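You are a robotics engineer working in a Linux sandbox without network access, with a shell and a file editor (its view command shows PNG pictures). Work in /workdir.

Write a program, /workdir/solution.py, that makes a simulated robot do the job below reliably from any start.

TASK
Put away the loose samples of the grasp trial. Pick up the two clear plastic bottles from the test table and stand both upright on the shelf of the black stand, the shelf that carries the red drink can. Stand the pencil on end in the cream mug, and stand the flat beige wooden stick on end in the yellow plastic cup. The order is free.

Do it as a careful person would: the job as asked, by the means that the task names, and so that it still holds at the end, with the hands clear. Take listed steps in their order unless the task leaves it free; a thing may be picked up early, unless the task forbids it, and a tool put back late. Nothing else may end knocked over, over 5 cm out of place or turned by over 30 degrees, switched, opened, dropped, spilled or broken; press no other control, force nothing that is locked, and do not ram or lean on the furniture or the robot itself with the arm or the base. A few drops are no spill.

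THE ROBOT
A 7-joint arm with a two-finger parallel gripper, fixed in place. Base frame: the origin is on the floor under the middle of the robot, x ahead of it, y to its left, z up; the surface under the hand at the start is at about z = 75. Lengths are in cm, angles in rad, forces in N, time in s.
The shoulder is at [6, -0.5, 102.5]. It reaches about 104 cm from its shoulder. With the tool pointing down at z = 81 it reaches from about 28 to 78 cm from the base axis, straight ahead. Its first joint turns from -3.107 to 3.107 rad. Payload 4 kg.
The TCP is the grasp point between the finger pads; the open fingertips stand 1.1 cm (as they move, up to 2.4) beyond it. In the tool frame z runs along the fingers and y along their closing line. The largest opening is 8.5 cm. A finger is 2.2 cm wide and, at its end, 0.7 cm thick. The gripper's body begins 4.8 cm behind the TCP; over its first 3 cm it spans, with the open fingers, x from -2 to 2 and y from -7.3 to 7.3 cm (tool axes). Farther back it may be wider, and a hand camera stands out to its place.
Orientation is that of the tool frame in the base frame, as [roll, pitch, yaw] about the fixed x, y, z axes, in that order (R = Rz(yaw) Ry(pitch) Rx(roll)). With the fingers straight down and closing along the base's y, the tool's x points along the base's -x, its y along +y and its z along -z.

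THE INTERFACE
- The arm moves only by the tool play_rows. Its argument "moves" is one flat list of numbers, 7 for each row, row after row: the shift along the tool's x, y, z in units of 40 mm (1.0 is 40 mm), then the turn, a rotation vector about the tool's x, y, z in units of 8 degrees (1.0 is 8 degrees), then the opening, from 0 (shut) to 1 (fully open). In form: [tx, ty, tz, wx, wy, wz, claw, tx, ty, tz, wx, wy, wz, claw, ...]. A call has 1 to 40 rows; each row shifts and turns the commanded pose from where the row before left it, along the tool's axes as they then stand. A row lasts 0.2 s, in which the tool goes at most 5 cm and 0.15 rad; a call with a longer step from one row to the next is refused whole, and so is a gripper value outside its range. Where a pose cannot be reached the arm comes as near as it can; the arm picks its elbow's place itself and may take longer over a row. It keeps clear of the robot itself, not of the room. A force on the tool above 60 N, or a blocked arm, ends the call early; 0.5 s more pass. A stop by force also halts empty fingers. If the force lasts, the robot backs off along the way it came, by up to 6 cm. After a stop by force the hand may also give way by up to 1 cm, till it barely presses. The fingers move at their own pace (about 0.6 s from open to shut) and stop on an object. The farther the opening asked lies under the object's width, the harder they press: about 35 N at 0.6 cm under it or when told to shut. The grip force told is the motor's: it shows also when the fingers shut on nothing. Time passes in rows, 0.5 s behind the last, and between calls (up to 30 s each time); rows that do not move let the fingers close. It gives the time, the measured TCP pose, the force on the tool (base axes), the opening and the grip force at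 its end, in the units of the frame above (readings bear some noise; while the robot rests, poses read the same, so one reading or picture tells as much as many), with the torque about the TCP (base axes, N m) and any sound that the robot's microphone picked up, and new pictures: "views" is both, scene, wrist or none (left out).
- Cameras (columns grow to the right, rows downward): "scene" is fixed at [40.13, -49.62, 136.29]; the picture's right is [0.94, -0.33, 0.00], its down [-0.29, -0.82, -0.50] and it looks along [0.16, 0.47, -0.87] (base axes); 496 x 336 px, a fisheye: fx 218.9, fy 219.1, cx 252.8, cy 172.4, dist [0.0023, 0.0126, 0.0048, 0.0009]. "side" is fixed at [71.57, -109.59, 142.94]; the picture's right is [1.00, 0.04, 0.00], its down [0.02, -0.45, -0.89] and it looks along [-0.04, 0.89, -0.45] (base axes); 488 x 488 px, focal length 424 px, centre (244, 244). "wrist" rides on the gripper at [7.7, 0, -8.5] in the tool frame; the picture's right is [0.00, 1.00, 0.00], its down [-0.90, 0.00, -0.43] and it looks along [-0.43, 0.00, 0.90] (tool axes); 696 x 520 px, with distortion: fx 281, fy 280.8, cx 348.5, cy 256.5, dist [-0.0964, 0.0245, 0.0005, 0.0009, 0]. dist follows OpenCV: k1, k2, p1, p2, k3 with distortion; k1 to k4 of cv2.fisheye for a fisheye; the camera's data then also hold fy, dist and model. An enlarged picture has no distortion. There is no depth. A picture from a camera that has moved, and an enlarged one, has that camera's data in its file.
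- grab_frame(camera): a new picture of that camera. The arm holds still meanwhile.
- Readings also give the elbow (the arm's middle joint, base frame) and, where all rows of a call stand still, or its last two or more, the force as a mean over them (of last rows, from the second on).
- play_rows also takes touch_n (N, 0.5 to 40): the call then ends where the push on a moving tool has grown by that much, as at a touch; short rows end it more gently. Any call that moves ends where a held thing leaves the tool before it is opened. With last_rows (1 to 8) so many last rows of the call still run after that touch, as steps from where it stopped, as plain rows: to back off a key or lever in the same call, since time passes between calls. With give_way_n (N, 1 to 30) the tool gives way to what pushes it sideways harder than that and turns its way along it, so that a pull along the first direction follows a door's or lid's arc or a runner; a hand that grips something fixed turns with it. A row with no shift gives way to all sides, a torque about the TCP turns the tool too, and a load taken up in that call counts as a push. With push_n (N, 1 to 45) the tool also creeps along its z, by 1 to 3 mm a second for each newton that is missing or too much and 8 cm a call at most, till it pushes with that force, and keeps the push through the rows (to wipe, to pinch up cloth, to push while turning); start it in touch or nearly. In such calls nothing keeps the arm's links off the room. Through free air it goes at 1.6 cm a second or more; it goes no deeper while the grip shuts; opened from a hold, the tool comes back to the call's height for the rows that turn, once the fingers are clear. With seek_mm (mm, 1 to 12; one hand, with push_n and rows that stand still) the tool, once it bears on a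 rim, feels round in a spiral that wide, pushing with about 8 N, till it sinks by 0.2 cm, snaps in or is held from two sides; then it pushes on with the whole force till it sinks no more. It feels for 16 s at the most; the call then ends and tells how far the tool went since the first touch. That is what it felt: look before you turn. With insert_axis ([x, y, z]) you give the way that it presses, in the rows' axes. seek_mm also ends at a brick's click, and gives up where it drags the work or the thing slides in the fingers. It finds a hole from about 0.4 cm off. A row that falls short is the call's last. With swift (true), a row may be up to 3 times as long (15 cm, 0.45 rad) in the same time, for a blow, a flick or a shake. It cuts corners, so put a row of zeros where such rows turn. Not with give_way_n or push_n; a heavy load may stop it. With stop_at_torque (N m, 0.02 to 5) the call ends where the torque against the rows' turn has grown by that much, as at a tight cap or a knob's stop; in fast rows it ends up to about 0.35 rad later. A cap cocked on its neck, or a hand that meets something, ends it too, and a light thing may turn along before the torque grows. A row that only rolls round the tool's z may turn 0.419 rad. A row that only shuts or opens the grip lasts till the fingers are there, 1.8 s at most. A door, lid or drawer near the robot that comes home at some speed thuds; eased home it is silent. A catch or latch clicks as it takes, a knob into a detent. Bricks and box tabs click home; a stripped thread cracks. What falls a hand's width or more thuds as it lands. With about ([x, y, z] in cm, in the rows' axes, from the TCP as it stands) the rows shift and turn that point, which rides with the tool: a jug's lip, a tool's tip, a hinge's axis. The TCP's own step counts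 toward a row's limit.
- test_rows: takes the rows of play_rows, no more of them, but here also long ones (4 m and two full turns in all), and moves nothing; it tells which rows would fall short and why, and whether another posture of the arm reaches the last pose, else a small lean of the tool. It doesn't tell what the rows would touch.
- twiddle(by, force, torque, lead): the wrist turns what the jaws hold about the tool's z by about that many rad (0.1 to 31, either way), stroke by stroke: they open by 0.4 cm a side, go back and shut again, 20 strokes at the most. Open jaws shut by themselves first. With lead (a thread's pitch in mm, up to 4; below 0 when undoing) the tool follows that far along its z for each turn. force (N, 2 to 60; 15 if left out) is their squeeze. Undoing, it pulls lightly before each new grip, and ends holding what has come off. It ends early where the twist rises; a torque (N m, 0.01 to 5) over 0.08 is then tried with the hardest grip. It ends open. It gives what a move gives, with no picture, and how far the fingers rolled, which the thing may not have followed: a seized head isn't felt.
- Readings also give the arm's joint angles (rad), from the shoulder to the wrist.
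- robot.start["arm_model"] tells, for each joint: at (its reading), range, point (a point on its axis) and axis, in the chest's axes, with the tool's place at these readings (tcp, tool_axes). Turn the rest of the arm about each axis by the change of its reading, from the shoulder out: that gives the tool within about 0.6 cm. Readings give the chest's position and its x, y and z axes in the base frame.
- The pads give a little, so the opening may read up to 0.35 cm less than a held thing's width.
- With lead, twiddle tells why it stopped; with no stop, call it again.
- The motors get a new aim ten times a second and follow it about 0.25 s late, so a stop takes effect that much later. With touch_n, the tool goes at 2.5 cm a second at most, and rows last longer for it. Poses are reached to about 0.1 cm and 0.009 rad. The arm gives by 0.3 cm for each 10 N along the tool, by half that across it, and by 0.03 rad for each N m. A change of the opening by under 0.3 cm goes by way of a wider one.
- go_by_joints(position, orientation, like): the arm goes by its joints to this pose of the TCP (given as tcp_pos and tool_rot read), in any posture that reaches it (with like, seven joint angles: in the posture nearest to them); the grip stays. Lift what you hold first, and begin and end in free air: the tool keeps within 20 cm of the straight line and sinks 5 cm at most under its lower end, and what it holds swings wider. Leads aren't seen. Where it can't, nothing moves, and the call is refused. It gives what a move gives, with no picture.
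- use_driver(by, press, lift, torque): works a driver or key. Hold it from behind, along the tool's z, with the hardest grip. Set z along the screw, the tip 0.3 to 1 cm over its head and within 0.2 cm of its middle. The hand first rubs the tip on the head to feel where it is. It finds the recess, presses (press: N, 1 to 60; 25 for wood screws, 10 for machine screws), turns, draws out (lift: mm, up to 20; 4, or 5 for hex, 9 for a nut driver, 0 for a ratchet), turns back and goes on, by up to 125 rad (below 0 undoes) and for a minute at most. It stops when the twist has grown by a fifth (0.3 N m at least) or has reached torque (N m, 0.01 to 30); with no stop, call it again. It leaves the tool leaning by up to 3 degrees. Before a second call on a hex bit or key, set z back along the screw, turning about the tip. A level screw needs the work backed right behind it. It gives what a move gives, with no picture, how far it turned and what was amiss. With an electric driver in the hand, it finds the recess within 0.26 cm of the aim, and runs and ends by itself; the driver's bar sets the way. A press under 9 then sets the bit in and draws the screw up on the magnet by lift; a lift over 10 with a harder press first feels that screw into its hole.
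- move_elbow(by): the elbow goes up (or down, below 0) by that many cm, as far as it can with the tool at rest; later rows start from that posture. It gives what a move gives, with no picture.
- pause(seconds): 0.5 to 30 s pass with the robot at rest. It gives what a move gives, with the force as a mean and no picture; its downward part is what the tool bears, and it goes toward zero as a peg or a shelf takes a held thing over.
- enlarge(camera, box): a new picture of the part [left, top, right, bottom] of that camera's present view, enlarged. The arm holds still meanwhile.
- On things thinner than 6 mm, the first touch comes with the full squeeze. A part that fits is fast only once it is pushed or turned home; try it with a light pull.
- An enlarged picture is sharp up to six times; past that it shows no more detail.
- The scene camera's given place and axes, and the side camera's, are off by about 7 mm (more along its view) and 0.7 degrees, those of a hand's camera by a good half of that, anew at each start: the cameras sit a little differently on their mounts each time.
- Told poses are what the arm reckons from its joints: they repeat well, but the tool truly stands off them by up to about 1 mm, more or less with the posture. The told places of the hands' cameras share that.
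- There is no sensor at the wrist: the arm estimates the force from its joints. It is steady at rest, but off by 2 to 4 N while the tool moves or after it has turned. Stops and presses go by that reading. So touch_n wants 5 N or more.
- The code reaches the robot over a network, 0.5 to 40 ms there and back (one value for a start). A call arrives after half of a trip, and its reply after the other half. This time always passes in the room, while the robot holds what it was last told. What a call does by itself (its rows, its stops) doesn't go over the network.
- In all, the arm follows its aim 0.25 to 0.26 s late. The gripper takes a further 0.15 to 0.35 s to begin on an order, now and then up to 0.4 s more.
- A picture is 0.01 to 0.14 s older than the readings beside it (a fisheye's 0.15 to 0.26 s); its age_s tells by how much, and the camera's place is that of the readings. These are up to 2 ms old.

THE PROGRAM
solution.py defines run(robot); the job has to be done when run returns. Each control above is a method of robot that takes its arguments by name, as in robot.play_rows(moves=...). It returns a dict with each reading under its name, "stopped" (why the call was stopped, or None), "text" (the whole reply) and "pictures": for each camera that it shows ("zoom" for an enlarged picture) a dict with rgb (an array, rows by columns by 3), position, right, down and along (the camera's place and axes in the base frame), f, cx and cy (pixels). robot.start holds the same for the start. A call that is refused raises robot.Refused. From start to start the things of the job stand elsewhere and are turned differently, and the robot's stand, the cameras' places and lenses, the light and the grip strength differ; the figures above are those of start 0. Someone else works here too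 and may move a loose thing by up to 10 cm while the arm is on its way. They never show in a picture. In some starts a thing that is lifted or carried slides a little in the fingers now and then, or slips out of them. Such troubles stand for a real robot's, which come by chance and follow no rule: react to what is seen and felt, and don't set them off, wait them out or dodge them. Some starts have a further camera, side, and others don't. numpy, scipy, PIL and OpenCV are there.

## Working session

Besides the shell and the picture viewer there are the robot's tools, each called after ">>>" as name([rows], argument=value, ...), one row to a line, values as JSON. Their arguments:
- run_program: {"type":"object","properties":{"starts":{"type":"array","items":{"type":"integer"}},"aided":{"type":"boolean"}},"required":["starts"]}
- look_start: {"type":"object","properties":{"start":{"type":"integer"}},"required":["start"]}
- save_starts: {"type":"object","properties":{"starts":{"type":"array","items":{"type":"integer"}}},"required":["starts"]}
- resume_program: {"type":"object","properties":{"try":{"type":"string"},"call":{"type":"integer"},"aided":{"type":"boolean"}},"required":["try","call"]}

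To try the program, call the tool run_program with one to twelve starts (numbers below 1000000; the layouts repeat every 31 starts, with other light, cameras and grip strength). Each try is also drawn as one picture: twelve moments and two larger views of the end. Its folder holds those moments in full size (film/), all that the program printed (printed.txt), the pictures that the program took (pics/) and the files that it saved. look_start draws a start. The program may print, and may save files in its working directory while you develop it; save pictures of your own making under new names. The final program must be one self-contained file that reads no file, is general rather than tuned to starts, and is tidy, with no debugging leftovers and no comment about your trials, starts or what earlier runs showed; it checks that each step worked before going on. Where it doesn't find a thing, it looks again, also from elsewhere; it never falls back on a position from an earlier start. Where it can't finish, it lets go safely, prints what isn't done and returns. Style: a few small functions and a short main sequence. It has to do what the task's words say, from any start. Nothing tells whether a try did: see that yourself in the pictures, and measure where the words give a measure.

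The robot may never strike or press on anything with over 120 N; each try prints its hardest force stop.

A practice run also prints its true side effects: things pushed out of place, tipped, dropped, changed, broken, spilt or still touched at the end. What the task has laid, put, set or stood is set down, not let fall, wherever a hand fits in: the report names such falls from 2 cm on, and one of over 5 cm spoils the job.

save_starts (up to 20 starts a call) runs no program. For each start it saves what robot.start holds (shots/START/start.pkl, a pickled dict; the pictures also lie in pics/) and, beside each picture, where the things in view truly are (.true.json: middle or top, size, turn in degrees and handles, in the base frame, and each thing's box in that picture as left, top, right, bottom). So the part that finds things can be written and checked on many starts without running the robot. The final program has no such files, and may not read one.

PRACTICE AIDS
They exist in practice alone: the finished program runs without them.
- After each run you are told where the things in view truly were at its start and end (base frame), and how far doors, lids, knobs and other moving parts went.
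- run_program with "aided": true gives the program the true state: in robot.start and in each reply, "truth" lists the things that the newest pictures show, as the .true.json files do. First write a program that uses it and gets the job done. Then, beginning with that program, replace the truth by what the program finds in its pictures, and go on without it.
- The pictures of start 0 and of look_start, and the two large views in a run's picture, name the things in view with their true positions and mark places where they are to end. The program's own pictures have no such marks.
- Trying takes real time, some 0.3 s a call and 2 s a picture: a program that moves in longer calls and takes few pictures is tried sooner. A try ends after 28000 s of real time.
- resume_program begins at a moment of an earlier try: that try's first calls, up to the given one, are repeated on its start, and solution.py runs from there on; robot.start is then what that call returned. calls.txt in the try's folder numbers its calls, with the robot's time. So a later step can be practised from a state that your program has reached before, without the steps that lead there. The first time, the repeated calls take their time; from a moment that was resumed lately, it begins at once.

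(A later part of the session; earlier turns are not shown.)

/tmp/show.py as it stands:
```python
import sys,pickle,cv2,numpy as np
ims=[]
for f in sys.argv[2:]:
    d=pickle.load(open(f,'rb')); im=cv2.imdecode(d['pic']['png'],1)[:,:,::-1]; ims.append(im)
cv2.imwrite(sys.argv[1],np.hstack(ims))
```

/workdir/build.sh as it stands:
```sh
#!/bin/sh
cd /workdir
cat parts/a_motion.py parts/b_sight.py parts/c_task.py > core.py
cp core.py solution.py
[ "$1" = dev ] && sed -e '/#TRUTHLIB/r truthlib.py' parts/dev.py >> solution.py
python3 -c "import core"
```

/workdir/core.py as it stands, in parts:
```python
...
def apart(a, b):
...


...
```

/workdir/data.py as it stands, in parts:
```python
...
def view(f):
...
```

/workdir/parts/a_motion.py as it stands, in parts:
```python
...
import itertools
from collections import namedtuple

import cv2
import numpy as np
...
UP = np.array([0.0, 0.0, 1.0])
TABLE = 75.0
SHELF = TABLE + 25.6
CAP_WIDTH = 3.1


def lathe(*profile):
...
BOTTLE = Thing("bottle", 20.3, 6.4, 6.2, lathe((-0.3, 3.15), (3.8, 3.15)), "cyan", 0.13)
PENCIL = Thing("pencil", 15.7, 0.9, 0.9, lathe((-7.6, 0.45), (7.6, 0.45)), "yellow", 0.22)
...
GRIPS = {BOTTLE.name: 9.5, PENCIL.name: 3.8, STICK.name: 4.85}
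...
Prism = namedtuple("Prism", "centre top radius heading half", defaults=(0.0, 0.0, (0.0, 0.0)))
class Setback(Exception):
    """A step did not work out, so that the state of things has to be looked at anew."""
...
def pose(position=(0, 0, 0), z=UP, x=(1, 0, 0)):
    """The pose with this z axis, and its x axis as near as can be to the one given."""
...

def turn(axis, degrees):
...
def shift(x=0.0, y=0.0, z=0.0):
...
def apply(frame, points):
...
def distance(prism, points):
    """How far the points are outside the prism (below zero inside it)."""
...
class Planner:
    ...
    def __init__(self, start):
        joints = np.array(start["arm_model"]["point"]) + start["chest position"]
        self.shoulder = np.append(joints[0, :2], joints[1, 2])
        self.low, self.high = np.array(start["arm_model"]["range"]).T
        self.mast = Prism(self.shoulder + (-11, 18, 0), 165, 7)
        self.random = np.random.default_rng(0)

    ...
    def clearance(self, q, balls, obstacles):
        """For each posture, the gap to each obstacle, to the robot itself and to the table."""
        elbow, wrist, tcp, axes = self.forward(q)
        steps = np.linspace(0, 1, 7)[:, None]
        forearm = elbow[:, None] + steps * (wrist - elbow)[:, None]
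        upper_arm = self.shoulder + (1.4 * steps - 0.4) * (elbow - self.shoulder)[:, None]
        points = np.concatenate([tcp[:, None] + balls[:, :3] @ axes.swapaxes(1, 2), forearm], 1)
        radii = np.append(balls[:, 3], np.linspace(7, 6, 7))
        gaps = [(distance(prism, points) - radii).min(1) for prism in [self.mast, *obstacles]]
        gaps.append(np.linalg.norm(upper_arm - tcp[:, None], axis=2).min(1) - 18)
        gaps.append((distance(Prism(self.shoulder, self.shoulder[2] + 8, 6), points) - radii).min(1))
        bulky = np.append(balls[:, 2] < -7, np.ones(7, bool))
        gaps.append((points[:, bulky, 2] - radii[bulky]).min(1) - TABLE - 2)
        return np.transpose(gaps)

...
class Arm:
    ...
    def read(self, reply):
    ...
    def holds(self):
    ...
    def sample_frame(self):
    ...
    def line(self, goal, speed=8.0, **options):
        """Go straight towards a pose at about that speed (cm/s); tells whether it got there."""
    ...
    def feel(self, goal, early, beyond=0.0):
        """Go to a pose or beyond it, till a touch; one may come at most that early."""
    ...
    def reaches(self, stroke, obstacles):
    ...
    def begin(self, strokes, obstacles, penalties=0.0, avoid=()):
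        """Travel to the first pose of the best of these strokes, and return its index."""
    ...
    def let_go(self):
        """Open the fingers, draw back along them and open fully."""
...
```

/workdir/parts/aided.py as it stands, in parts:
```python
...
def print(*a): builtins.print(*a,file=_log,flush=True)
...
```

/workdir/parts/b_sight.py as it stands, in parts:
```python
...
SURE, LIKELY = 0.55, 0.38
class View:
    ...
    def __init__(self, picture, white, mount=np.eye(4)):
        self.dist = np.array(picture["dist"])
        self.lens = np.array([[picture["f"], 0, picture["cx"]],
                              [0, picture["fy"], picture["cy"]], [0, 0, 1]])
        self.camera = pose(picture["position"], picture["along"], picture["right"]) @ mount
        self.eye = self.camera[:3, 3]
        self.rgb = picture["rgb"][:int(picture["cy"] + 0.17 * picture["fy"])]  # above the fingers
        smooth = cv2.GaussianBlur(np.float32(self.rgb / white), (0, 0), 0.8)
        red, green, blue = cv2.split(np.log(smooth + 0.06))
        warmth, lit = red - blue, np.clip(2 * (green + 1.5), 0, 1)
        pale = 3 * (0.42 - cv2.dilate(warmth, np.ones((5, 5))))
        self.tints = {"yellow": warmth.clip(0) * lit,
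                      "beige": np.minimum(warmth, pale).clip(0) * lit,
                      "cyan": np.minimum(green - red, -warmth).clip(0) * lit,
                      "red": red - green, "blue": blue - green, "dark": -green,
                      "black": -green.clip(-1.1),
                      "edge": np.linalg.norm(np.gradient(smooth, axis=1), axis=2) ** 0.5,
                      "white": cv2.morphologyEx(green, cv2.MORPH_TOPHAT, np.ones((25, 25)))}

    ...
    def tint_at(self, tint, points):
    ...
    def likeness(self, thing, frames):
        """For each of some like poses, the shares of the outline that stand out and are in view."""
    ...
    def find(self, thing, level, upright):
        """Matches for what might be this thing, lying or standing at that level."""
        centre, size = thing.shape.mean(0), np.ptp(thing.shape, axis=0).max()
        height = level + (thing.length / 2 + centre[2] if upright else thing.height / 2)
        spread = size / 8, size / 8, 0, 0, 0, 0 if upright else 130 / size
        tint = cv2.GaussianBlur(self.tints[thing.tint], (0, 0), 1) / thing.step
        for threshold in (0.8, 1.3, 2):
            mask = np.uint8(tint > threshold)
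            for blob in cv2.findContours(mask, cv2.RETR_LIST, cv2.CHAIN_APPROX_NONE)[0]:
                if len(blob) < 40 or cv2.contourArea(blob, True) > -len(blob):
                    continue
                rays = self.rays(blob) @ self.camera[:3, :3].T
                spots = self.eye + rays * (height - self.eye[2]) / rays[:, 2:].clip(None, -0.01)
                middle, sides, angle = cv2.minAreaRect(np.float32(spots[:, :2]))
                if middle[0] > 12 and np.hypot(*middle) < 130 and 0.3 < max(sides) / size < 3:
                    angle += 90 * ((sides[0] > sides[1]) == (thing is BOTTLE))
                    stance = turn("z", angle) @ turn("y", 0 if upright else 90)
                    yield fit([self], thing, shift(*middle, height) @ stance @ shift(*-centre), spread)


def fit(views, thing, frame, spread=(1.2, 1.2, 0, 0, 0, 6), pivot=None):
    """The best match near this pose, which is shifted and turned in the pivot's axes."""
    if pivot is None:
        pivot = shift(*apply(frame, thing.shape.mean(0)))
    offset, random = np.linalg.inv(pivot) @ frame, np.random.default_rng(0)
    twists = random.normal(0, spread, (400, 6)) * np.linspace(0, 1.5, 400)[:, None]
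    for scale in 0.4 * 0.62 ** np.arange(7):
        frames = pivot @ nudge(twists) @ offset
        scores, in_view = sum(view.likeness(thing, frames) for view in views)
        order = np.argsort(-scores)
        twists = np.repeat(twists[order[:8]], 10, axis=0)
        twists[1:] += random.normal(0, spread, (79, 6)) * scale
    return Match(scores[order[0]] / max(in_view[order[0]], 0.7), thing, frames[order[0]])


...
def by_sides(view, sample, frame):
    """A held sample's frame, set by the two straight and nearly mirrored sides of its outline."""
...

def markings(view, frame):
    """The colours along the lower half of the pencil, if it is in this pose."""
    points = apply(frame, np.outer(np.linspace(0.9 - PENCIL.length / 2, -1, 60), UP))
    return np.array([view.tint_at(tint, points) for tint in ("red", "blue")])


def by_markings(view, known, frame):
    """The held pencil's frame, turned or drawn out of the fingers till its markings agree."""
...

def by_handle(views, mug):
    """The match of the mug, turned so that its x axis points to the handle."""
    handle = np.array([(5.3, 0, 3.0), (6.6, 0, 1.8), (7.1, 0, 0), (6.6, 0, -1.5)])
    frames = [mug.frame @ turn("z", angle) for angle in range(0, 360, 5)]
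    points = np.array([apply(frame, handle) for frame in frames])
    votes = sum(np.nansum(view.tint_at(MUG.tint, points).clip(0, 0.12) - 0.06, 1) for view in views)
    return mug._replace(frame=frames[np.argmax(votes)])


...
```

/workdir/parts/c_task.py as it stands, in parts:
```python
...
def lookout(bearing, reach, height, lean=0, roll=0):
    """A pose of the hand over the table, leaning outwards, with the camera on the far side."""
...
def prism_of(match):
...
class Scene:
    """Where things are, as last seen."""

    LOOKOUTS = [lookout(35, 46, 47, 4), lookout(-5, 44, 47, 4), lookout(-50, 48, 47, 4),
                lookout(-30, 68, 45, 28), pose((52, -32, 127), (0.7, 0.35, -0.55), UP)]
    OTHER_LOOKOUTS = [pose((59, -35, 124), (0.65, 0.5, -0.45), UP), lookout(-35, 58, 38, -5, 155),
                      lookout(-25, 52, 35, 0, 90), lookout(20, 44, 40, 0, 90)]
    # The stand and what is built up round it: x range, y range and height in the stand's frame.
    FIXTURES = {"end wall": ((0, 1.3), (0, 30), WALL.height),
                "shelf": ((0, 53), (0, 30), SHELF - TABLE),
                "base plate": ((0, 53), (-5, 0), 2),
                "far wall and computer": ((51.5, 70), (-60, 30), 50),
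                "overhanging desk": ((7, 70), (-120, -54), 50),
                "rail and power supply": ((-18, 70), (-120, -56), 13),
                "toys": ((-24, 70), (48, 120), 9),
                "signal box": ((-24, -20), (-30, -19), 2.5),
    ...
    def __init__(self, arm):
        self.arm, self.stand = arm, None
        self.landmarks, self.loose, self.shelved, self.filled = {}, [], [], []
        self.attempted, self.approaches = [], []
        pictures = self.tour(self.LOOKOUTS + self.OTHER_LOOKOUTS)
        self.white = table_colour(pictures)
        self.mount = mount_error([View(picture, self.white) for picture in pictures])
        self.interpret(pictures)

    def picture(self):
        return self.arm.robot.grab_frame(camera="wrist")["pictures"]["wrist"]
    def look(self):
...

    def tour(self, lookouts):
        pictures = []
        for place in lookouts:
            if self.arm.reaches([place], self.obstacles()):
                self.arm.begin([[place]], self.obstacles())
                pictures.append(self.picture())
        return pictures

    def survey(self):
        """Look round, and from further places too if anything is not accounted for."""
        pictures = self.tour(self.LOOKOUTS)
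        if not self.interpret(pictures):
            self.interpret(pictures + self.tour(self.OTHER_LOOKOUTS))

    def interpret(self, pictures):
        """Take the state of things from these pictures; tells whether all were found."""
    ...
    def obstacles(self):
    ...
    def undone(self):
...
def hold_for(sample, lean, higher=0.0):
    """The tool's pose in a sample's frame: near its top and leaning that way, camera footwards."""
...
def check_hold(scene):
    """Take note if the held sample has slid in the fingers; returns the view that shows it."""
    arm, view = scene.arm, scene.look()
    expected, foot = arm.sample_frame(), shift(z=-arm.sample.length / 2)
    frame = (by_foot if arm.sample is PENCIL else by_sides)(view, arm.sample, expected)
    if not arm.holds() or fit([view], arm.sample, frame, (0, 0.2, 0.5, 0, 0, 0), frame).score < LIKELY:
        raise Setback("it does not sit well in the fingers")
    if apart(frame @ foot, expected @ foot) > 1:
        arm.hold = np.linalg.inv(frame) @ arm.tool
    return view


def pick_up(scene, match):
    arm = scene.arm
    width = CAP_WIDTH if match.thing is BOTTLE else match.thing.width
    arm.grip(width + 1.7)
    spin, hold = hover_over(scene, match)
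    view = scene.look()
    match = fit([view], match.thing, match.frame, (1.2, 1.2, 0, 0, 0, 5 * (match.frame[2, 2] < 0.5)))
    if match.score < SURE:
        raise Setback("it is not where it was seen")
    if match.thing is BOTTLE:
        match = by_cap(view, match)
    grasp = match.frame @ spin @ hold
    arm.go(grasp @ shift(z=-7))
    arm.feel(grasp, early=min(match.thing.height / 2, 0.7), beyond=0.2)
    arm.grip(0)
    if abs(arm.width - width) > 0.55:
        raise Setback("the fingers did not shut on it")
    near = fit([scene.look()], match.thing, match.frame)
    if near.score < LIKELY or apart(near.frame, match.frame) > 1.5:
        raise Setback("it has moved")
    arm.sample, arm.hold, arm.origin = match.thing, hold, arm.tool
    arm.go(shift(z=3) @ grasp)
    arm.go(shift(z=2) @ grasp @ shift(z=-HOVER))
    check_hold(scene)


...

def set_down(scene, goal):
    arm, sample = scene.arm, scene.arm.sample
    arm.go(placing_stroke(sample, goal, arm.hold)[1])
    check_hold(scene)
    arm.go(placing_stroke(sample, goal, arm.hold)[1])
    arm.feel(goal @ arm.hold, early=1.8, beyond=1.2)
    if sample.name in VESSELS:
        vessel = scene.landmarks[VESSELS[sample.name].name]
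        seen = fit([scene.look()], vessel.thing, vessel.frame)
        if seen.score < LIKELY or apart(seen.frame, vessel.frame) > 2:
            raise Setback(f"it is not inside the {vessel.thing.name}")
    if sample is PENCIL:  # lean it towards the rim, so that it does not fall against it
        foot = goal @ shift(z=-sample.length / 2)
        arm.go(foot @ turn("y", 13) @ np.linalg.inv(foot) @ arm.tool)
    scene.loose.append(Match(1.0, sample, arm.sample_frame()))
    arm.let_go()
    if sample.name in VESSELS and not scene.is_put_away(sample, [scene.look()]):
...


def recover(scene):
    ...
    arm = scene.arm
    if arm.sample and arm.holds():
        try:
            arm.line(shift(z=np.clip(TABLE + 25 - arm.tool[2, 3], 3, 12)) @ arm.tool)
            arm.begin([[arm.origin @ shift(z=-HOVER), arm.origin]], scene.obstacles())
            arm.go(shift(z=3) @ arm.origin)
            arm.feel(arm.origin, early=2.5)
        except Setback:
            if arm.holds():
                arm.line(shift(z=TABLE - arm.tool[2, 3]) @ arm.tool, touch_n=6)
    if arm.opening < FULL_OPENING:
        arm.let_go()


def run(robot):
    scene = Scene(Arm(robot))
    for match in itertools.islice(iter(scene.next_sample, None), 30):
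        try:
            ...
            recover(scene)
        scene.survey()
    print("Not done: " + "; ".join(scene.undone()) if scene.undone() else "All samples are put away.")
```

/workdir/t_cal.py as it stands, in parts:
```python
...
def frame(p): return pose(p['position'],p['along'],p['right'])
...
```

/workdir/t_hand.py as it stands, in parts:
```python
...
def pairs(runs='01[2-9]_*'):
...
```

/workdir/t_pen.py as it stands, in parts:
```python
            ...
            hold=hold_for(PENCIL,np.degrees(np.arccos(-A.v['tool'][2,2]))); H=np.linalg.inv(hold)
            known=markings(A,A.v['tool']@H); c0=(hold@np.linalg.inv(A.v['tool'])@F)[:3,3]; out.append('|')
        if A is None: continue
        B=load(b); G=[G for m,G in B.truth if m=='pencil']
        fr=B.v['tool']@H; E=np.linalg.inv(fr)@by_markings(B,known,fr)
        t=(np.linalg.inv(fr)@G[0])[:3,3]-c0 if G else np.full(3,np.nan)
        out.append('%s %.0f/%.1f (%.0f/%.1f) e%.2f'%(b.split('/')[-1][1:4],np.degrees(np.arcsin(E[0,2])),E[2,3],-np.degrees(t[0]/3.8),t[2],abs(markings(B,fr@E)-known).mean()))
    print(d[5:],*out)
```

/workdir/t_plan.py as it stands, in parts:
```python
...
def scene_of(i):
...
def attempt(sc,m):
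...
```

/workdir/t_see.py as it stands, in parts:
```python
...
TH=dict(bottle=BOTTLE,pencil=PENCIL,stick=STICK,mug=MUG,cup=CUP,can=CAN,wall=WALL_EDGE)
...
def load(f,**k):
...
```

View /tmp/a.png

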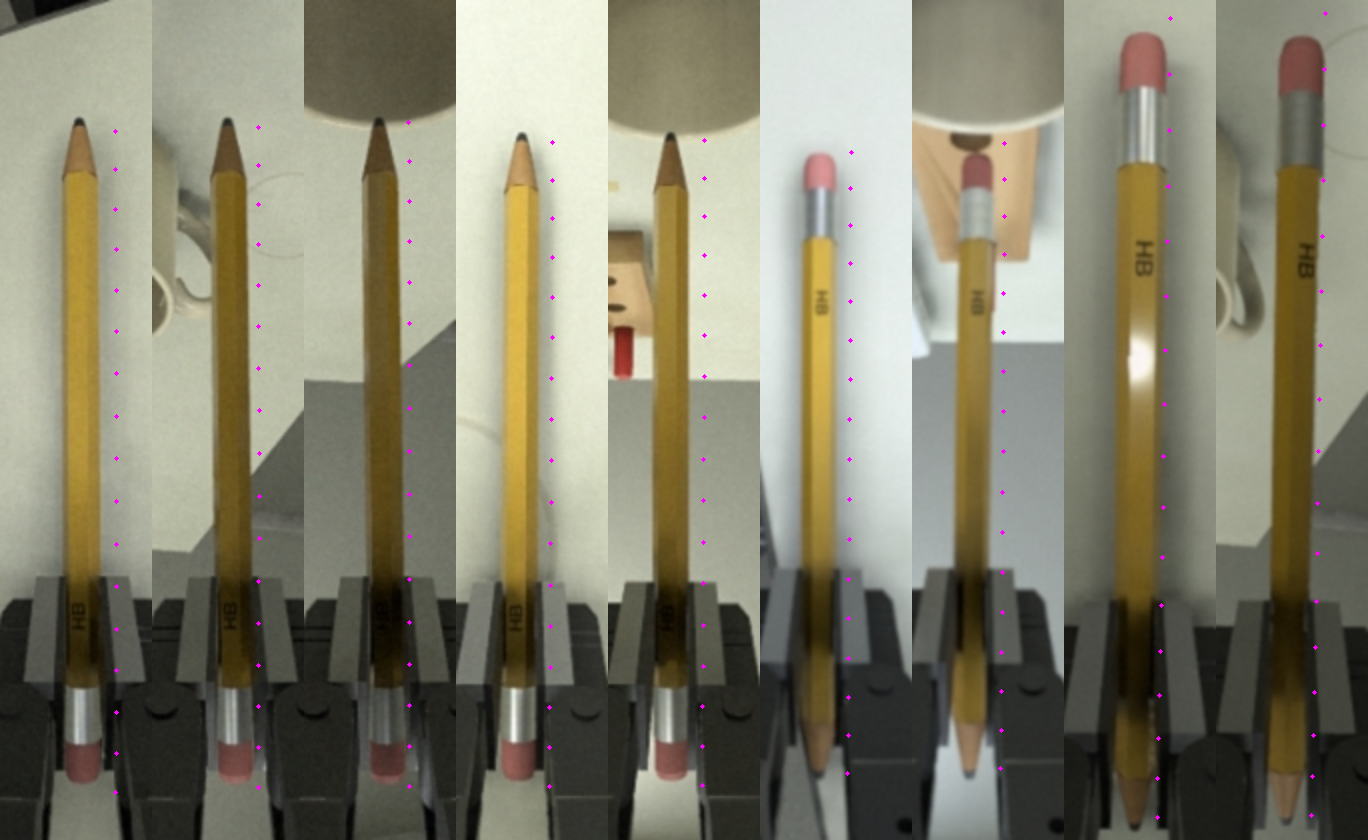

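```bash
cd /workdir && python3 - <<'E'
s=open('parts/b_sight.py').read()
a=s.index('def markings'); b=s.index('def by_handle')
s=s[:a]+'''def by_paint(view, frame, lifted=True):
    """The gripped pencil's frame, set by the lower end of its paint. Lifted, it may have turned."""
    grip = shift(z=GRIPS[PENCIL.name])
    slides = [grip @ turn("y", -step) @ np.linalg.inv(grip) if lifted else shift(z=step / 20)
              for step in range(60, 0, -1)] + [shift(z=-step / 10) for step in range(16)]
    across = [(0, y, PAINT_END) for y in (-0.3, 0, 0.3)]
    points = np.array([apply(frame @ slide, across) for slide in slides])
    paint = np.nan_to_num(view.tint_at("paint", points)).max(1)
    return frame @ slides[np.argmax(np.cumsum((paint > 0.55 * np.percentile(paint, 90)) - 0.3))]


'''+s[b:]
s=s.replace('''"black": -green.clip(-1.1),''','''"black": -green.clip(-1.1), "paint": 2 * green - red - blue,''')
open('parts/b_sight.py','w').write(s)
s=open('parts/a_motion.py').read()
s=s.replace("CAP_WIDTH = 3.1\n","CAP_WIDTH = 3.1\nPAINT_END = -6.1  # where the pencil's paint gives way to the bare wood or the ferrule\n")
open('parts/a_motion.py','w').write(s)
s=open('t_pen.py').read()
s=s.replace("known=markings(A,A.v['tool']@H);","h0=hold; hold=np.linalg.inv(by_paint(A,A.v['tool']@H,False))@A.v['tool']; H=np.linalg.inv(hold); out.append('%.1f'%(hold-h0)[2,3]);")
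s=s.replace("by_markings(B,known,fr)","by_paint(B,fr)").replace(" e%.2f"," s%.2f").replace("abs(markings(B,fr@E)-known).mean()","fit([B],PENCIL,fr@E,(0,.2,.5,0,0,0),fr@E).score")
open('t_pen.py','w').write(s)
E
./build.sh; python3 t_pen.py 2>&1 | cut -c1-260
```

```text
012_start0 0.8 | 030 -0/-0.0 (-1/-0.1) s0.90
012_start28 0.8 | 036 -0/0.0 (1/-0.1) s0.92
013_start11 0.6 | 028 -0/-0.1 (-1/-0.1) s0.89
013_start12 0.7 | 036 -0/0.0 (-0/0.1) s0.91
013_start13 0.8 | 028 -2/0.0 (-2/0.1) s0.85
013_start14 -0.7 | 028 0/0.0 (0/0.0) s0.89
013_start15 -0.3 | 028 -3/0.0 (-0/-0.0) s0.90
013_start17 0.8 | 028 0/-0.1 (-1/-0.0) s0.94
013_start18 0.8 | 028 0/-0.1 (-1/0.1) s0.89
013_start19 -0.3 | 122 -4/0.0 (-5/-0.1) s0.88
013_start28 -0.1 | 034 -2/0.0 (-0/-0.0) s0.84
013_start6 -0.6 | 036 0/0.0 (-1/-0.1) s0.77
013_start8 0.7 | 028 0/0.0 (-0/0.0) s0.94
013_start9 0.7 | 028 -1/0.0 (-3/0.0) s0.88
014_start12
014_start14
014_start19
015_start12 0.7 | 032 -0/-0.0 (-1/-0.1) s0.94 033 0/-0.1 (-1/-0.0) s0.90 034 -1/0.0 (0/-0.0) s0.89
015_start19 0.8 | 032 -0/-0.0 (-1/-0.0) s0.96 033 0/0.0 (-0/-0.0) s0.94 034 -1/0.0 (-1/-0.0) s0.94
015_start20 0.8 | 051 -0/0.0 (-0/-0.0) s0.97 052 -3/0.0 (-1/0.1) s0.95 053 -3/0.0 (-1/0.0) s0.95
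015_start21 0.7 | 032 -0/-0.1 (-1/-0.0) s0.93 033 -0/0.0 (-0/0.1) s0.94 034 0/-0.0 (-1/0.1) s0.90
015_start22 0.8 | 032 -0/0.0 (-0/-0.0) s0.94 033 -1/0.0 (-0/0.0) s0.91 034 -3/0.0 (-1/0.0) s0.92
015_start23 -0.5 | 032 0/0.0 (-1/0.0) s0.85 033 -3/0.0 (-1/0.1) s0.84 034 -3/0.0 (-2/0.2) s0.76 -0.3 | 054 -1/0.0 (-1/-0.0) s0.86 055 -5/0.0 (-1/0.0) s0.82 056 -2/0.0 (-1/-0.0) s0.82
015_start24 -0.8 | 032 -0/0.0 (-1/-0.0) s0.81 033 0/0.0 (-1/-0.0) s0.78 034 -3/0.0 (-1/-0.1) s0.81
015_start25 0.8 | 032 -1/0.0 (-1/-0.0) s0.94 033 -1/0.0 (-1/-0.0) s0.75 034 -6/0.0 (-0/0.0) s0.92
015_start26 -0.8 | 032 0/-0.0 (0/-0.0) s0.83 033 -2/0.0 (-2/-0.1) s0.89 034 -2/0.0 (-2/-0.1) s0.88
015_start6 -0.6 | 032 -1/0.0 (-0/-0.1) s0.79 033 -2/0.0 (-1/-0.0) s0.74 034 -1/0.0 (-0/-0.0) s0.75 035 0/0.0 (-1/-0.1) s0.81
```

```bash
cd /workdir && sed -i 's/paint > 0.55 \* np.percentile/paint > 0.42 * np.percentile/' parts/b_sight.py && ./build.sh; python3 t_pen.py 2>&1 | sed 's/ s0\.[0-9]*//g' | cut -c1-200; cat > t_ves.py <<'E'
from t_see import *
for d in sorted(glob.glob('runs/015_*')):
    fs=sorted(glob.glob(d+'/v*.pkl')); out=[]
    for a,b,c in zip(fs,fs[1:],fs[2:]):
        if 'check_hold' in b and 'set_down' in c:
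            A,B,C=load(a),load(b),load(c)
            n,F=min([(n,F) for n,F in C.truth if n in('mug','cup')],key=lambda x:apart(x[1],C.v['tool']))
            m0=fit([A],TH[n],F)
            out.append('| %s lean %.0f'%(n,np.degrees(np.arcsin(-B.v['tool'][2,2]))))
            for w in B,C:
                m=fit([w],TH[n],m0.frame); iv=w.likeness(TH[n],m.frame[None])[1,0]
                out.append('%.2f iv%.2f d%.1f'%(m.score,iv,apart(m.frame,F)))
    print(d[5:],*out)
E
python3 t_ves.py
```

```text
012_start0 0.8 | 030 -0/-0.0 (-1/-0.1)
012_start28 0.9 | 036 -0/-0.1 (1/-0.1)
013_start11 0.7 | 028 -0/-0.1 (-1/-0.1)
013_start12 0.7 | 036 -0/-0.1 (-0/0.1)
013_start13 0.8 | 028 -2/0.0 (-2/0.1)
013_start14 -0.6 | 028 -1/0.0 (0/0.0)
013_start15 -0.2 | 028 -3/0.0 (-0/-0.0)
013_start17 0.9 | 028 0/-0.0 (-1/-0.0)
013_start18 0.8 | 028 0/-0.2 (-1/0.1)
013_start19 -0.3 | 122 -4/0.0 (-5/-0.1)
013_start28 -0.1 | 034 -1/0.0 (-0/-0.0)
013_start6 -0.6 | 036 0/0.0 (-1/-0.1)
013_start8 0.7 | 028 0/0.0 (-0/0.0)
013_start9 0.7 | 028 -0/0.0 (-3/0.0)
014_start12
014_start14
014_start19
015_start12 0.8 | 032 -0/-0.0 (-1/-0.1) 033 0/0.0 (-1/-0.0) 034 -0/0.0 (0/-0.0)
015_start19 0.9 | 032 -0/0.0 (-1/-0.0) 033 -1/0.0 (-0/-0.0) 034 -1/0.0 (-1/-0.0)
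015_start20 0.8 | 051 -0/0.0 (-0/-0.0) 052 -2/0.0 (-1/0.1) 053 -2/0.0 (-1/0.0)
015_start21 0.8 | 032 -0/0.0 (-1/-0.0) 033 -1/0.0 (-0/0.1) 034 0/0.0 (-1/0.1)
015_start22 0.9 | 032 -1/0.0 (-0/-0.0) 033 -2/0.0 (-0/0.0) 034 -3/0.0 (-1/0.0)
015_start23 -0.4 | 032 -1/0.0 (-1/0.0) 033 -3/0.0 (-1/0.1) 034 -3/0.0 (-2/0.2) -0.3 | 054 -1/0.0 (-1/-0.0) 055 -2/0.0 (-1/0.0) 056 -2/0.0 (-1/-0.0)
015_start24 -0.7 | 032 -1/0.0 (-1/-0.0) 033 -1/0.0 (-1/-0.0) 034 -3/0.0 (-1/-0.1)
015_start25 0.8 | 032 -0/0.0 (-1/-0.0) 033 -1/0.0 (-1/-0.0) 034 -2/0.0 (-0/0.0)
015_start26 -0.7 | 032 0/0.0 (0/-0.0) 033 -2/0.0 (-2/-0.1) 034 -2/0.0 (-2/-0.1)
015_start6 -0.6 | 032 -1/0.0 (-0/-0.1) 033 -1/0.0 (-1/-0.0) 034 -1/0.0 (-0/-0.0) 035 0/0.0 (-1/-0.1)
015_start12 | mug lean 25 0.54 iv0.39 d0.4 0.83 iv0.88 d0.2 | cup lean 43 0.78 iv0.67 d0.1 0.91 iv1.00 d0.3
015_start19 | mug lean 25 0.42 iv0.33 d0.4 0.89 iv0.78 d0.3 | cup lean 25 0.37 iv0.29 d0.1 0.88 iv0.84 d0.2
015_start20 | cup lean 15 0.07 iv0.38 d5.2 0.91 iv0.77 d0.4 | mug lean 25 0.48 iv0.35 d0.3 0.84 iv0.82 d0.2
015_start21 | mug lean 25 0.57 iv0.40 d0.3 0.95 iv0.93 d0.1 | cup lean 39 0.76 iv0.64 d0.0 0.88 iv1.00 d0.2
015_start22 | mug lean 25 0.49 iv0.39 d0.1 0.92 iv0.86 d0.3 | cup lean 25 0.45 iv0.37 d0.4 0.96 iv0.94 d0.1
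015_start23 | cup lean 25 0.53 iv0.38 d0.1 0.96 iv0.97 d0.2 | mug lean 45 0.69 iv0.74 d0.4 0.76 iv1.00 d0.4
015_start24 | mug lean 8 0.04 iv0.07 d0.9 0.90 iv0.78 d0.2 | cup lean 25 0.52 iv0.40 d0.4 0.93 iv0.97 d0.2
015_start25 | mug lean 25 0.50 iv0.37 d0.7 0.91 iv0.80 d0.1 | cup lean 25 0.42 iv0.36 d0.1 0.97 iv0.86 d0.2
015_start26 | mug lean 20 0.28 iv0.23 d0.5 0.96 iv0.74 d0.5 | cup lean 25 0.32 iv0.34 d0.6 0.96 iv0.84 d0.3
015_start6 | mug lean 8 0.07 iv0.14 d4.0 0.96 iv0.72 d0.2 | cup lean 25 0.36 iv0.36 d0.1 0.94 iv0.88 d0.1
```

```bash
cd /workdir && for d in runs/01[2-5]_*; do echo "${d#runs/} $(grep -h MOVED $d/log.txt | head -1 | cut -c1-110)"; done; python3 /tmp/show.py /tmp/a.png runs/015_start23/v013* runs/015_start22/v023*
```

```text
012_start0  252.3 MOVED pencil [63.9 30.4 82.2] 175.0 54 [75.5, 88.9] tcp [63.17 30.5  88.84]
012_start28  223.2 MOVED pencil [ 37.  -12.4  75.5] 63.0 0 [75.0, 75.9] tcp [35.95 -3.05 78.7 ]
013_start11  261.6 MOVED pencil [33.9 20.2 82.2] -62.0 58 [75.5, 88.9] tcp [34.35 19.21 88.68]
013_start12  179.3 MOVED can [ 87.4  11.  106.7] 164.0 0 [100.6, 112.8] tcp [ 80.6   -0.89 124.92]
013_start13  268.3 MOVED pencil [45.7  7.1 82.2] -97.0 55 [75.5, 88.9] tcp [45.41  6.29 88.74]
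013_start14  275.1 MOVED pencil [28.7 14.5 82.3] 114.0 55 [75.6, 89.0] tcp [28.75 13.29 88.27]
013_start15  255.2 MOVED pencil [26.9 21.8 82.3] 133.0 56 [75.6, 89.0] tcp [27.44 20.81 88.27]
013_start17  276.4 MOVED pencil [35.  27.9 82.2] -66.0 56 [75.5, 88.9] tcp [35.38 26.98 88.83]
013_start18  267.2 MOVED pencil [61.1 30.2 82.2] 174.0 56 [75.5, 88.8] tcp [59.96 30.31 88.44]
013_start19  106.5 MOVED bottle [101.8   0.9 104.7] 119.0 84 [99.7, 109.7] tcp [ 99.6   -0.51 119.76]
013_start28  236.6 MOVED pencil [32.9 -0.2 75.5] 64.0 0 [75.0, 75.9] tcp [35.73 -3.35 78.61]
013_start6  110.5 MOVED bottle [ 98.    7.  110.8] 139.0 2 [100.5, 121.1] tcp [ 94.61   4.09 120.14]
013_start8  261.8 MOVED pencil [60.9 21.9 82.2] -114.0 58 [75.5, 88.9] tcp [60.8  20.9  88.61]
013_start9  256.6 MOVED pencil [57.6 27.8 82.2] 163.0 55 [75.5, 88.9] tcp [56.72 28.19 88.76]
014_start12  137.8 MOVED pencil [ 32.3 -13.4  75.5] 101.0 54 [74.8, 76.1] tcp [ 33.69 -20.77  87.27]
014_start14 
014_start19   67.0 MOVED pencil [29.7  4.2 75.5] 115.0 18 [74.9, 76.0] tcp [33.65  4.09 80.53]
015_start12  190.7 MOVED bottle [ 81.6   0.3 110.8] 85.0 0 [100.6, 120.9] tcp [ 80.52  -1.61 120.5 ]
015_start19  255.6 MOVED pencil [33.8 34.8 82.2] -61.0 64 [75.4, 88.9] tcp [34.16 34.14 88.85]
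015_start20  402.5 MOVED pencil [45.2 43.6 82.2] -89.0 56 [75.5, 88.9] tcp [45.15 43.29 88.44]
015_start21  272.7 MOVED pencil [42.7 21.3 82.2] -80.0 71 [75.4, 88.9] tcp [43.2  20.48 88.46]
015_start22  267.6 MOVED pencil [40.  18.6 82.2] -66.0 67 [75.4, 89.0] tcp [40.69 17.89 88.53]
015_start23  271.0 MOVED mug [50.7 15.6 81.1] 39.0 26 [74.0, 88.2] tcp [49.17 15.57 91.51]
015_start24  263.6 MOVED pencil [42.9 33.9 82.3] -19.0 65 [75.5, 89.1] tcp [41.88 34.45 87.49]
015_start25  190.3 MOVED bottle [ 81.5 -14.5 110.8] 60.0 1 [100.6, 121.0] tcp [ 80.17 -15.91 120.55]
015_start26  264.9 MOVED pencil [39.1 20.8 82.3] 98.0 56 [75.6, 89.0] tcp [38.94 19.96 88.04]
015_start6  231.0 MOVED mug [38.4 16.1 79.7] -92.0 0 [75.0, 84.5] tcp [34.94  1.35 88.39]
```

View /tmp/a.png

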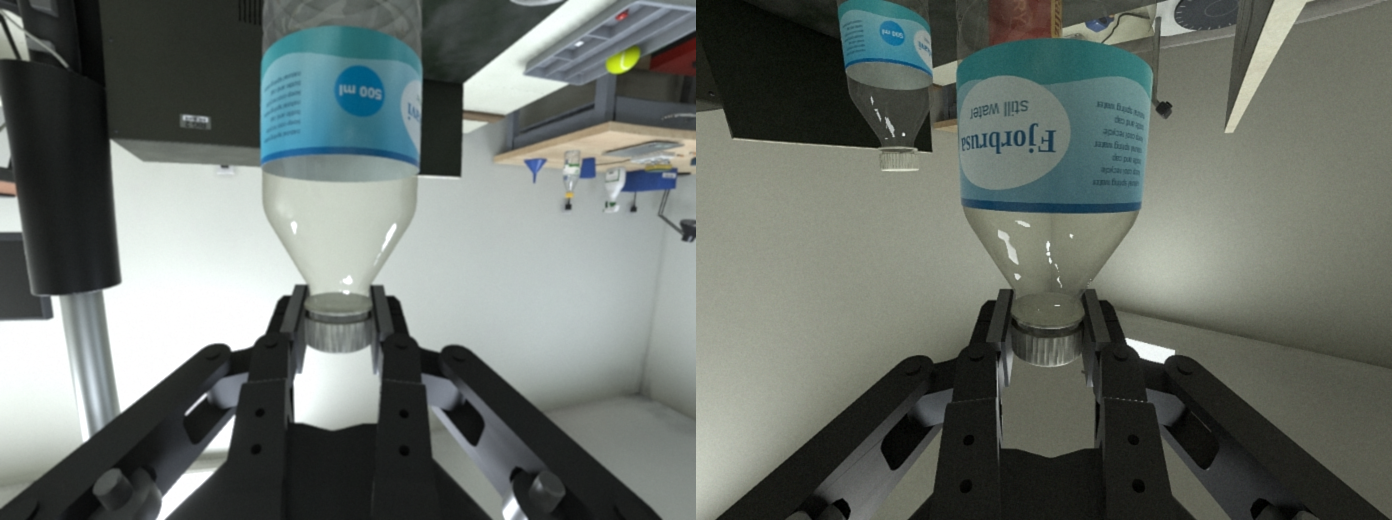

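```bash
cd /workdir && python3 - <<'E'
def sub(f,*pairs):
    s=open(f).read()
    for a,b in pairs:
        assert s.count(a)==1,(f,a,s.count(a))
        s=s.replace(a,b)
    open(f,'w').write(s)
sub('parts/a_motion.py',("from collections import namedtuple\n","from collections import namedtuple\nfrom contextlib import suppress\n"))
sub('parts/b_sight.py',("scores, in_view = sum(view.likeness(thing, frames) for view in views)","scores, in_view = sum(view.likeness(thing, frames) for view in views)"))
sub('parts/c_task.py',
('''    LOOKOUTS = [lookout(35, 46, 47, 4), lookout(-5, 44, 47, 4), lookout(-50, 48, 47, 4),
                lookout(-30, 68, 45, 28), pose((52, -32, 127), (0.7, 0.35, -0.55), UP)]
    OTHER_LOOKOUTS = [pose((59, -35, 124), (0.65, 0.5, -0.45), UP), lookout(-35, 58, 38, -5, 155),
                      lookout(-25, 52, 35, 0, 90), lookout(20, 44, 40, 0, 90)]
''','''    TOURS = [[lookout(35, 46, 47, 4), lookout(-5, 44, 47, 4), lookout(-50, 48, 47, 4),
              lookout(-30, 68, 45, 28), pose((52, -32, 127), (0.7, 0.35, -0.55), UP)],
             [pose((59, -35, 124), (0.65, 0.5, -0.45), UP), lookout(-35, 58, 38, -5, 155),
              lookout(-25, 52, 35, 0, 90), lookout(20, 44, 40, 0, 90)],
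             [lookout(60, 48, 36, 8), lookout(30, 58, 34, 12), lookout(10, 38, 32, -12),
              lookout(-45, 38, 32, -12), lookout(-25, 60, 32, 40)]]
'''),
('''        pictures = self.tour(self.LOOKOUTS + self.OTHER_LOOKOUTS)
''','''        pictures = self.tour(self.TOURS[0] + self.TOURS[1])
'''),
('''        self.interpret(pictures)

    def picture''','''        if not self.interpret(pictures):
            self.interpret(pictures + self.tour(self.TOURS[2]))

    def picture'''),
('''    def tour(self, lookouts):
        pictures = []
        for place in lookouts:
            if self.arm.reaches([place], self.obstacles()):
                self.arm.begin([[place]], self.obstacles())
                pictures.append(self.picture())
        return pictures
''','''    def tour(self, lookouts):
        """Pictures from those of the lookouts that the hand can get to, else from where it is."""
        pictures = []
        for place in lookouts:
            with suppress(Setback):
                self.arm.begin([[place]], self.obstacles())
                pictures.append(self.picture())
        return pictures or [self.picture()]
'''),
('''        """Look round, and from further places too if anything is not accounted for."""
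        pictures = self.tour(self.LOOKOUTS)
        if not self.interpret(pictures):
            self.interpret(pictures + self.tour(self.OTHER_LOOKOUTS))
''','''        """Look round, and from further places too while anything is not accounted for."""
        pictures = []
        for lookouts in self.TOURS:
            pictures += self.tour(lookouts)
            if self.interpret(pictures):
                return
'''),
('''    frame = (by_foot if arm.sample is PENCIL else by_sides)(view, arm.sample, expected)
    if not arm.holds() or fit([view], arm.sample, frame, (0, 0.2, 0.5, 0, 0, 0), frame).score < LIKELY:
        raise Setback("it does not sit well in the fingers")
    if apart(frame @ foot, expected @ foot) > 1:
''','''    frame = by_paint(view, expected) if sample is PENCIL else by_sides(view, sample, expected)
    seen = fit([view], sample, frame, (0, 0.2, 0.5, 0, 0, 0), frame)
    if not arm.holds() or seen.score < LIKELY:
        raise Setback("it does not sit well in the fingers")
    if apart(frame @ foot, expected @ foot) > sample.length / 13:
'''),
('''    arm, view = scene.arm, scene.look()
    expected, foot = arm.sample_frame(), shift(z=-arm.sample.length / 2)
''','''    arm, sample, view = scene.arm, scene.arm.sample, scene.look()
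    expected, foot = arm.sample_frame(), shift(z=-sample.length / 2)
'''),
('''def pick_up(scene, match):
''','''def pick_up(scene, match):
    """Look at a sample from near by, grip it and lift it."""
'''),
('''    view = scene.look()
    match = fit([view], match.thing, match.frame, (1.2, 1.2, 0, 0, 0, 5 * (match.frame[2, 2] < 0.5)))
''','''    view, lying = scene.look(), match.frame[2, 2] < 0.5
    match = fit([view], match.thing, match.frame, (1.2, 1.2, 0, 0, 0, 5 * lying))
'''),
('''    near = fit([scene.look()], match.thing, match.frame)
    if near.score < LIKELY or apart(near.frame, match.frame) > 1.5:
        raise Setback("it has moved")
''','''    view = scene.look()
    near = fit([view], match.thing, match.frame)
    if near.score < LIKELY or apart(near.frame, match.frame) > 1.5:
        raise Setback("it has moved")
    if match.thing is PENCIL:
        hold = np.linalg.inv(by_paint(view, arm.tool @ np.linalg.inv(hold), False)) @ arm.tool
'''),
('''def set_down(scene, goal):
''','''def set_down(scene, goal):
    """Lower the held sample till it is felt to stand, and let go of it."""
'''),
('''    if arm.sample and arm.holds():
        try:
''','''    with suppress(Setback):
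        if arm.sample and arm.holds():
'''),
('''            arm.feel(arm.origin, early=2.5)
        except Setback:
            if arm.holds():
                arm.line(shift(z=TABLE - arm.tool[2, 3]) @ arm.tool, touch_n=6)
''','''            arm.feel(arm.origin, early=2.5)
            arm.let_go()
    with suppress(Setback):
        if arm.sample and arm.holds():
            arm.line(shift(z=TABLE - arm.tool[2, 3]) @ arm.tool, touch_n=6)
'''),
('''def run(robot):
''','''def run(robot):
    """Put the samples away one by one, looking the whole scene over after each."""
'''),
('''    print("Not done: " + "; ".join(scene.undone()) if scene.undone() else "All samples are put away.")''',
'''    undone = scene.undone()
    print(f"Not done: {'; '.join(undone)}." if undone else "All samples are put away.")'''))
E
./build.sh dev; awk 'length>100{print FILENAME":"FNR": "$0}' parts/[abc]_*.py; cat t_plan.py
```

```text
parts/a_motion.py:195:         gaps.append((distance(Prism(self.shoulder, self.shoulder[2] + 8, 6), points) - radii).min(1))
parts/b_sight.py:43:         plain = cv2.undistortPoints(np.reshape(pixels, (-1, 1, 2)).astype(float), self.lens, self.dist)
parts/b_sight.py:99:                     yield fit([self], thing, shift(*middle, height) @ stance @ shift(*-centre), spread)
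parts/b_sight.py:230:         pairs.append((a, rays_a[[m.queryIdx for m in alike]], b, rays_b[[m.trainIdx for m in alike]]))
parts/c_task.py:109:         prisms = [prism_of(match) for match in [*self.landmarks.values(), *self.loose, *self.shelved]]
parts/c_task.py:138:         counts = [sum(apart(match.frame, frame) < 2 for frame in self.attempted) for match in self.loose]
parts/c_task.py:178:         holds = [(hold_for(BOTTLE, lean), abs(lean - 10) / 15) for lean in (-4, 3, 10, 18, 26, 34, 42)]
from core import *
from truthlib import true_frames
import pickle,json,glob,sys,time
np.set_printoptions(precision=1,suppress=True,linewidth=200)
TH=dict(bottle=BOTTLE,pencil=PENCIL,stick=STICK,mug=MUG,cup=CUP)
class Fake(Arm):
    def swing(s,q):
        s.joints=q; _,_,t,a=s.planner.forward(q[None]); s.tool=shift(*t[0]); s.tool[:3,:3]=a[0]; s.n+=1
def scene_of(i):
    class R: start=pickle.load(open('shots/%d/start.pkl'%i,'rb'))
    arm=Fake(R); arm.n=0; sc=Scene.__new__(Scene); sc.arm=arm; sc.landmarks,sc.loose,sc.shelved,sc.filled={},[],[],[]; sc.approaches=[]
    T={}
    for j in (i,i+31):
      for f in glob.glob('shots/%d/pics/*.true.json'%j):
        d=json.load(open(f)); d=d if isinstance(d,list) else d['things']
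        for n,F in true_frames(d): T[n]=F
    sc.stand=shift(*T['wall'][:3,3]-(.65,15,41.3))
    for n in('mug','cup'): sc.landmarks[n]=Match(1,TH[n],T[n])
    sc.landmarks['can']=Match(1,CAN,sc.stand@shift(18,13.1,31.7))
    sc.loose=[Match(1,BOTTLE,sc.stand@shift(x,y,3.1)@turn('z',a)@turn('y',90)) for x,y,a in((-.6,-34.9,149),(13.1,-19.7,-111))]+[Match(1,TH[n],T[n]) for n in('pencil','stick')]
    return sc
def attempt(sc,m):
    arm=sc.arm; sc.loose=[o for o in sc.loose if o is not m]
    arm.sample=None; arm.opening=arm.width=8.5; arm.begin([[sc.LOOKOUTS[-1]]],sc.obstacles())
    w=CAP_WIDTH if m.thing is BOTTLE else m.thing.width; arm.opening=arm.width=w+1.7
    spin,hold=hover_over(sc,m)[:2]; arm.opening=0; arm.width=w; arm.n=0; arm.sample=m.thing; arm.hold=hold
    goals,pen=sc.goals(m.thing); b=arm.begin([placing_stroke(m.thing,g,hold) for g in goals],sc.obstacles(),pen)
    if m.thing is BOTTLE: sc.shelved.append(Match(1,BOTTLE,goals[b]))
    else: sc.filled.append(VESSELS[m.thing.name].name)
    return '%s l%.0f z%.1f a%.1f n%d'%(m.thing.name[0],-np.degrees(np.arcsin(hold[2,2])),hold[2,3],spin[1,3],arm.n)
if __name__=='__main__':
  for i in range(int(sys.argv[1]),31,2):
    try: sc=scene_of(i)
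    except KeyError as e: print(i,'no truth',e); continue
    out=[]; t=time.time()
    for m in list(sc.loose):
        try: out.append(attempt(sc,m))
        except Setback as e: out.append('FAIL %s %s %s %s'%(m.thing.name,e,m.frame[:2,3],m.frame[:2,2]))
    print(i,out,'%.0fs'%(time.time()-t))
```

```bash
cd /workdir && python3 - <<'E'
def sub(f,*pairs):
    s=open(f).read()
    for a,b in pairs:
        assert s.count(a)==1,(f,a,s.count(a))
        s=s.replace(a,b)
    open(f,'w').write(s)
sub('parts/a_motion.py',
("        gaps.append((distance(Prism(self.shoulder, self.shoulder[2] + 8, 6), points) - radii).min(1))\n",""),
("        gaps = [(distance(prism, points) - radii).min(1) for prism in [self.mast, *obstacles]]","        gaps = [(distance(prism, points) - radii).min(1) for prism in [*self.body, *obstacles]]"),
("        self.mast = Prism(self.shoulder + (-11, 18, 0), 165, 7)\n","        self.body = [Prism(self.shoulder, self.shoulder[2] + 8, 6),  # the arm's pedestal\n                     Prism(self.shoulder + (-11, 18, 0), 165, 7)]  # the mast beside it\n"))
sub('parts/b_sight.py',
("        plain = cv2.undistortPoints(np.reshape(pixels, (-1, 1, 2)).astype(float), self.lens, self.dist)\n","        pixels = np.reshape(pixels, (-1, 1, 2)).astype(float)\n        plain = cv2.undistortPoints(pixels, self.lens, self.dist)\n"),
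("""                    stance = turn("z", angle) @ turn("y", 0 if upright else 90)
                    yield fit([self], thing, shift(*middle, height) @ stance @ shift(*-centre), spread)
""","""                    frame = shift(*middle, height) @ turn("ZY", (angle, 0 if upright else 90))
                    yield fit([self], thing, frame @ shift(*-centre), spread)
"""),
("""        pairs.append((a, rays_a[[m.queryIdx for m in alike]], b, rays_b[[m.trainIdx for m in alike]]))
""","""        pairs.append((a, rays_a[[m.queryIdx for m in alike]],
                      b, rays_b[[m.trainIdx for m in alike]]))
"""))
sub('parts/c_task.py',
("        prisms = [prism_of(match) for match in [*self.landmarks.values(), *self.loose, *self.shelved]]","        prisms = list(map(prism_of, [*self.landmarks.values(), *self.loose, *self.shelved]))"),
("        counts = [sum(apart(match.frame, frame) < 2 for frame in self.attempted) for match in self.loose]","        counts = [sum(apart(match.frame, frame) < 2 for frame in self.attempted)\n                  for match in self.loose]"),
("        holds = [(hold_for(BOTTLE, lean), abs(lean - 10) / 15) for lean in (-4, 3, 10, 18, 26, 34, 42)]","        holds = [(hold_for(BOTTLE, lean), abs(lean - 10) / 15)\n                 for lean in (-4, 3, 10, 18, 26, 34, 42)]"))
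E
sed -i 's/sc.LOOKOUTS\[-1\]/sc.TOURS[0][-1]/' t_plan.py; ./build.sh dev; nproc; cat > t_mc.py <<'E'
from t_plan import *
rng=np.random.default_rng(int(sys.argv[1])); t0=time.time(); stat={}
sc=scene_of(0); print([sc.arm.reaches([p],sc.obstacles()) for t in sc.TOURS for p in t])
while time.time()-t0<float(sys.argv[2]):
    i=rng.integers(31)
    try: sc=scene_of(i)
    except KeyError: continue
    k=rng.choice([int(c) for c in sys.argv[3]]); a=rng.uniform(0,6.28); d=rng.uniform(4,10)*np.array([np.cos(a),np.sin(a),0])
    m=sc.loose.pop(k) if k<4 else sc.landmarks.pop(('mug','cup')[k-4])
    c=shift(*m.frame[:3,3]); m=m._replace(frame=shift(*d)@c@turn('z',rng.uniform(-30,30))@np.linalg.inv(c)@m.frame)
    pts=apply(m.frame,np.outer(np.linspace(-.5,.5,15)*(m.thing.length-m.thing.width),UP)); pts[:,2]=75.1
    if min(distance(o,pts).min() for o in sc.obstacles())<m.thing.width/2+1 or pts[:,0].min()<14: continue
    if k<4: sc.loose.insert(k,m)
    else: sc.landmarks[m.thing.name]=m
    j=k if k<4 else k-2
    if j>=2: sc.loose=sc.loose[2:]; j-=2
    s=stat.setdefault(k,[0,0]); s[1]+=1
    try: attempt(sc,sc.loose[j])
    except Setback as e: s[0]+=1; print('FAIL',i,k,m.thing.name,str(e)[:14],m.frame[:2,3],m.frame[:2,2],d[:2])
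print(stat)
E
(OMP_NUM_THREADS=1 python3 t_mc.py 0 400 012345 > /tmp/m0 2>&1 & OMP_NUM_THREADS=1 python3 t_mc.py 1 400 012345 > /tmp/m1 2>&1; wait); cat /tmp/m0 /tmp/m1 | sed 's/np.int64//g;s/np.True_/T/g' | sort -k3,3 | head -70
```

```text
2
FAIL 12 1 bottle no clear postu [ 91.5 -22.8] [ 0.1 -1. ] [8.4 1.9]
FAIL 13 1 bottle no clear postu [ 84.9 -46.3] [ 0. -1.] [ 1.8 -6.6]
FAIL 13 1 bottle no clear postu [ 88.4 -43.9] [-0.1 -1. ] [ 5.3 -4.2]
FAIL 17 1 bottle no clear postu [ 75.1 -33. ] [ 0.1 -1. ] [-8.  -3.3]
FAIL 17 1 bottle no clear postu [ 85.4 -36.4] [-0.3 -1. ] [ 2.3 -6.7]
FAIL 19 1 bottle no clear postu [ 82.  -25.9] [ 0. -1.] [-6.1 -1.2]
FAIL 19 1 bottle no clear postu [ 96.  -24.3] [-0.1 -1. ] [7.9 0.4]
FAIL 20 1 bottle no clear postu [ 77.9 -23. ] [-0.7 -0.7] [-5.2 -3.3]
FAIL 25 1 bottle no clear postu [ 82.1 -44.2] [ 0.1 -1. ] [-1.  -4.5]
FAIL 25 1 bottle no clear postu [ 83.  -47.6] [-0.1 -1. ] [-0.1 -7.9]
FAIL 25 1 bottle no clear postu [ 87.2 -44. ] [-0.4 -0.9] [ 4.1 -4.3]
FAIL 25 1 bottle no clear postu [ 89.1 -45.3] [-0.3 -0.9] [ 6.  -5.6]
FAIL 26 1 bottle no clear postu [ 84.7 -30.8] [ 0.1 -1. ] [ 1.6 -6.1]
FAIL 27 1 bottle no clear postu [ 79.7 -29.2] [-0.6 -0.8] [-3.4 -4.5]
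FAIL 27 1 bottle no clear postu [ 80.6 -29.3] [ 0.1 -1. ] [-2.5 -4.6]
FAIL 28 1 bottle no clear postu [ 76.1 -22. ] [-0.4 -0.9] [-7.  -2.3]
FAIL 28 1 bottle no clear postu [ 84.1 -25.3] [ 0.1 -1. ] [ 1.  -5.6]
FAIL 29 1 bottle no clear postu [ 87.5 -42.3] [ 0. -1.] [ 4.4 -2.6]
FAIL 29 1 bottle no clear postu [ 90.2 -45.9] [-0.1 -1. ] [ 7.1 -6.2]
FAIL 29 1 bottle no clear postu [ 91.6 -40.4] [-0.5 -0.9] [ 8.5 -0.7]
FAIL 30 1 bottle no clear postu [ 76.6 -41.3] [ 0.1 -1. ] [-6.5 -1.6]
FAIL 5 1 bottle no clear postu [ 78.8 -28.1] [-0.3 -1. ] [-4.3 -3.4]
FAIL 6 1 bottle no clear postu [ 82.4 -25. ] [-0. -1.] [-0.7 -5.3]
FAIL 6 1 bottle no clear postu [ 84.9 -26.8] [-0.3 -0.9] [ 1.8 -7.1]
FAIL 7 1 bottle no clear postu [ 82.6 -33.8] [ 0. -1.] [-0.5 -9.1]
FAIL 7 1 bottle no clear postu [ 86.1 -30.6] [-0. -1.] [ 3.  -5.9]
FAIL 8 1 bottle no clear postu [ 85.6 -31.2] [ 0.1 -1. ] [ 2.5 -6.5]
FAIL 6 2 pencil no clear postu [34.5  2. ] [1.  0.1] [5.1 1.3]
{(3): [0, 67], (4): [0, 82], (5): [0, 76], (0): [0, 85], (2): [1, 79], (1): [12, 48]}
{(3): [0, 87], (1): [15, 56], (0): [0, 72], (4): [0, 88], (5): [0, 71], (2): [0, 88]}
[T, T, T, T, T, T, T, T, T, T, T, T, T, T]
[T, T, T, T, T, T, T, T, T, T, T, T, T, T]
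```

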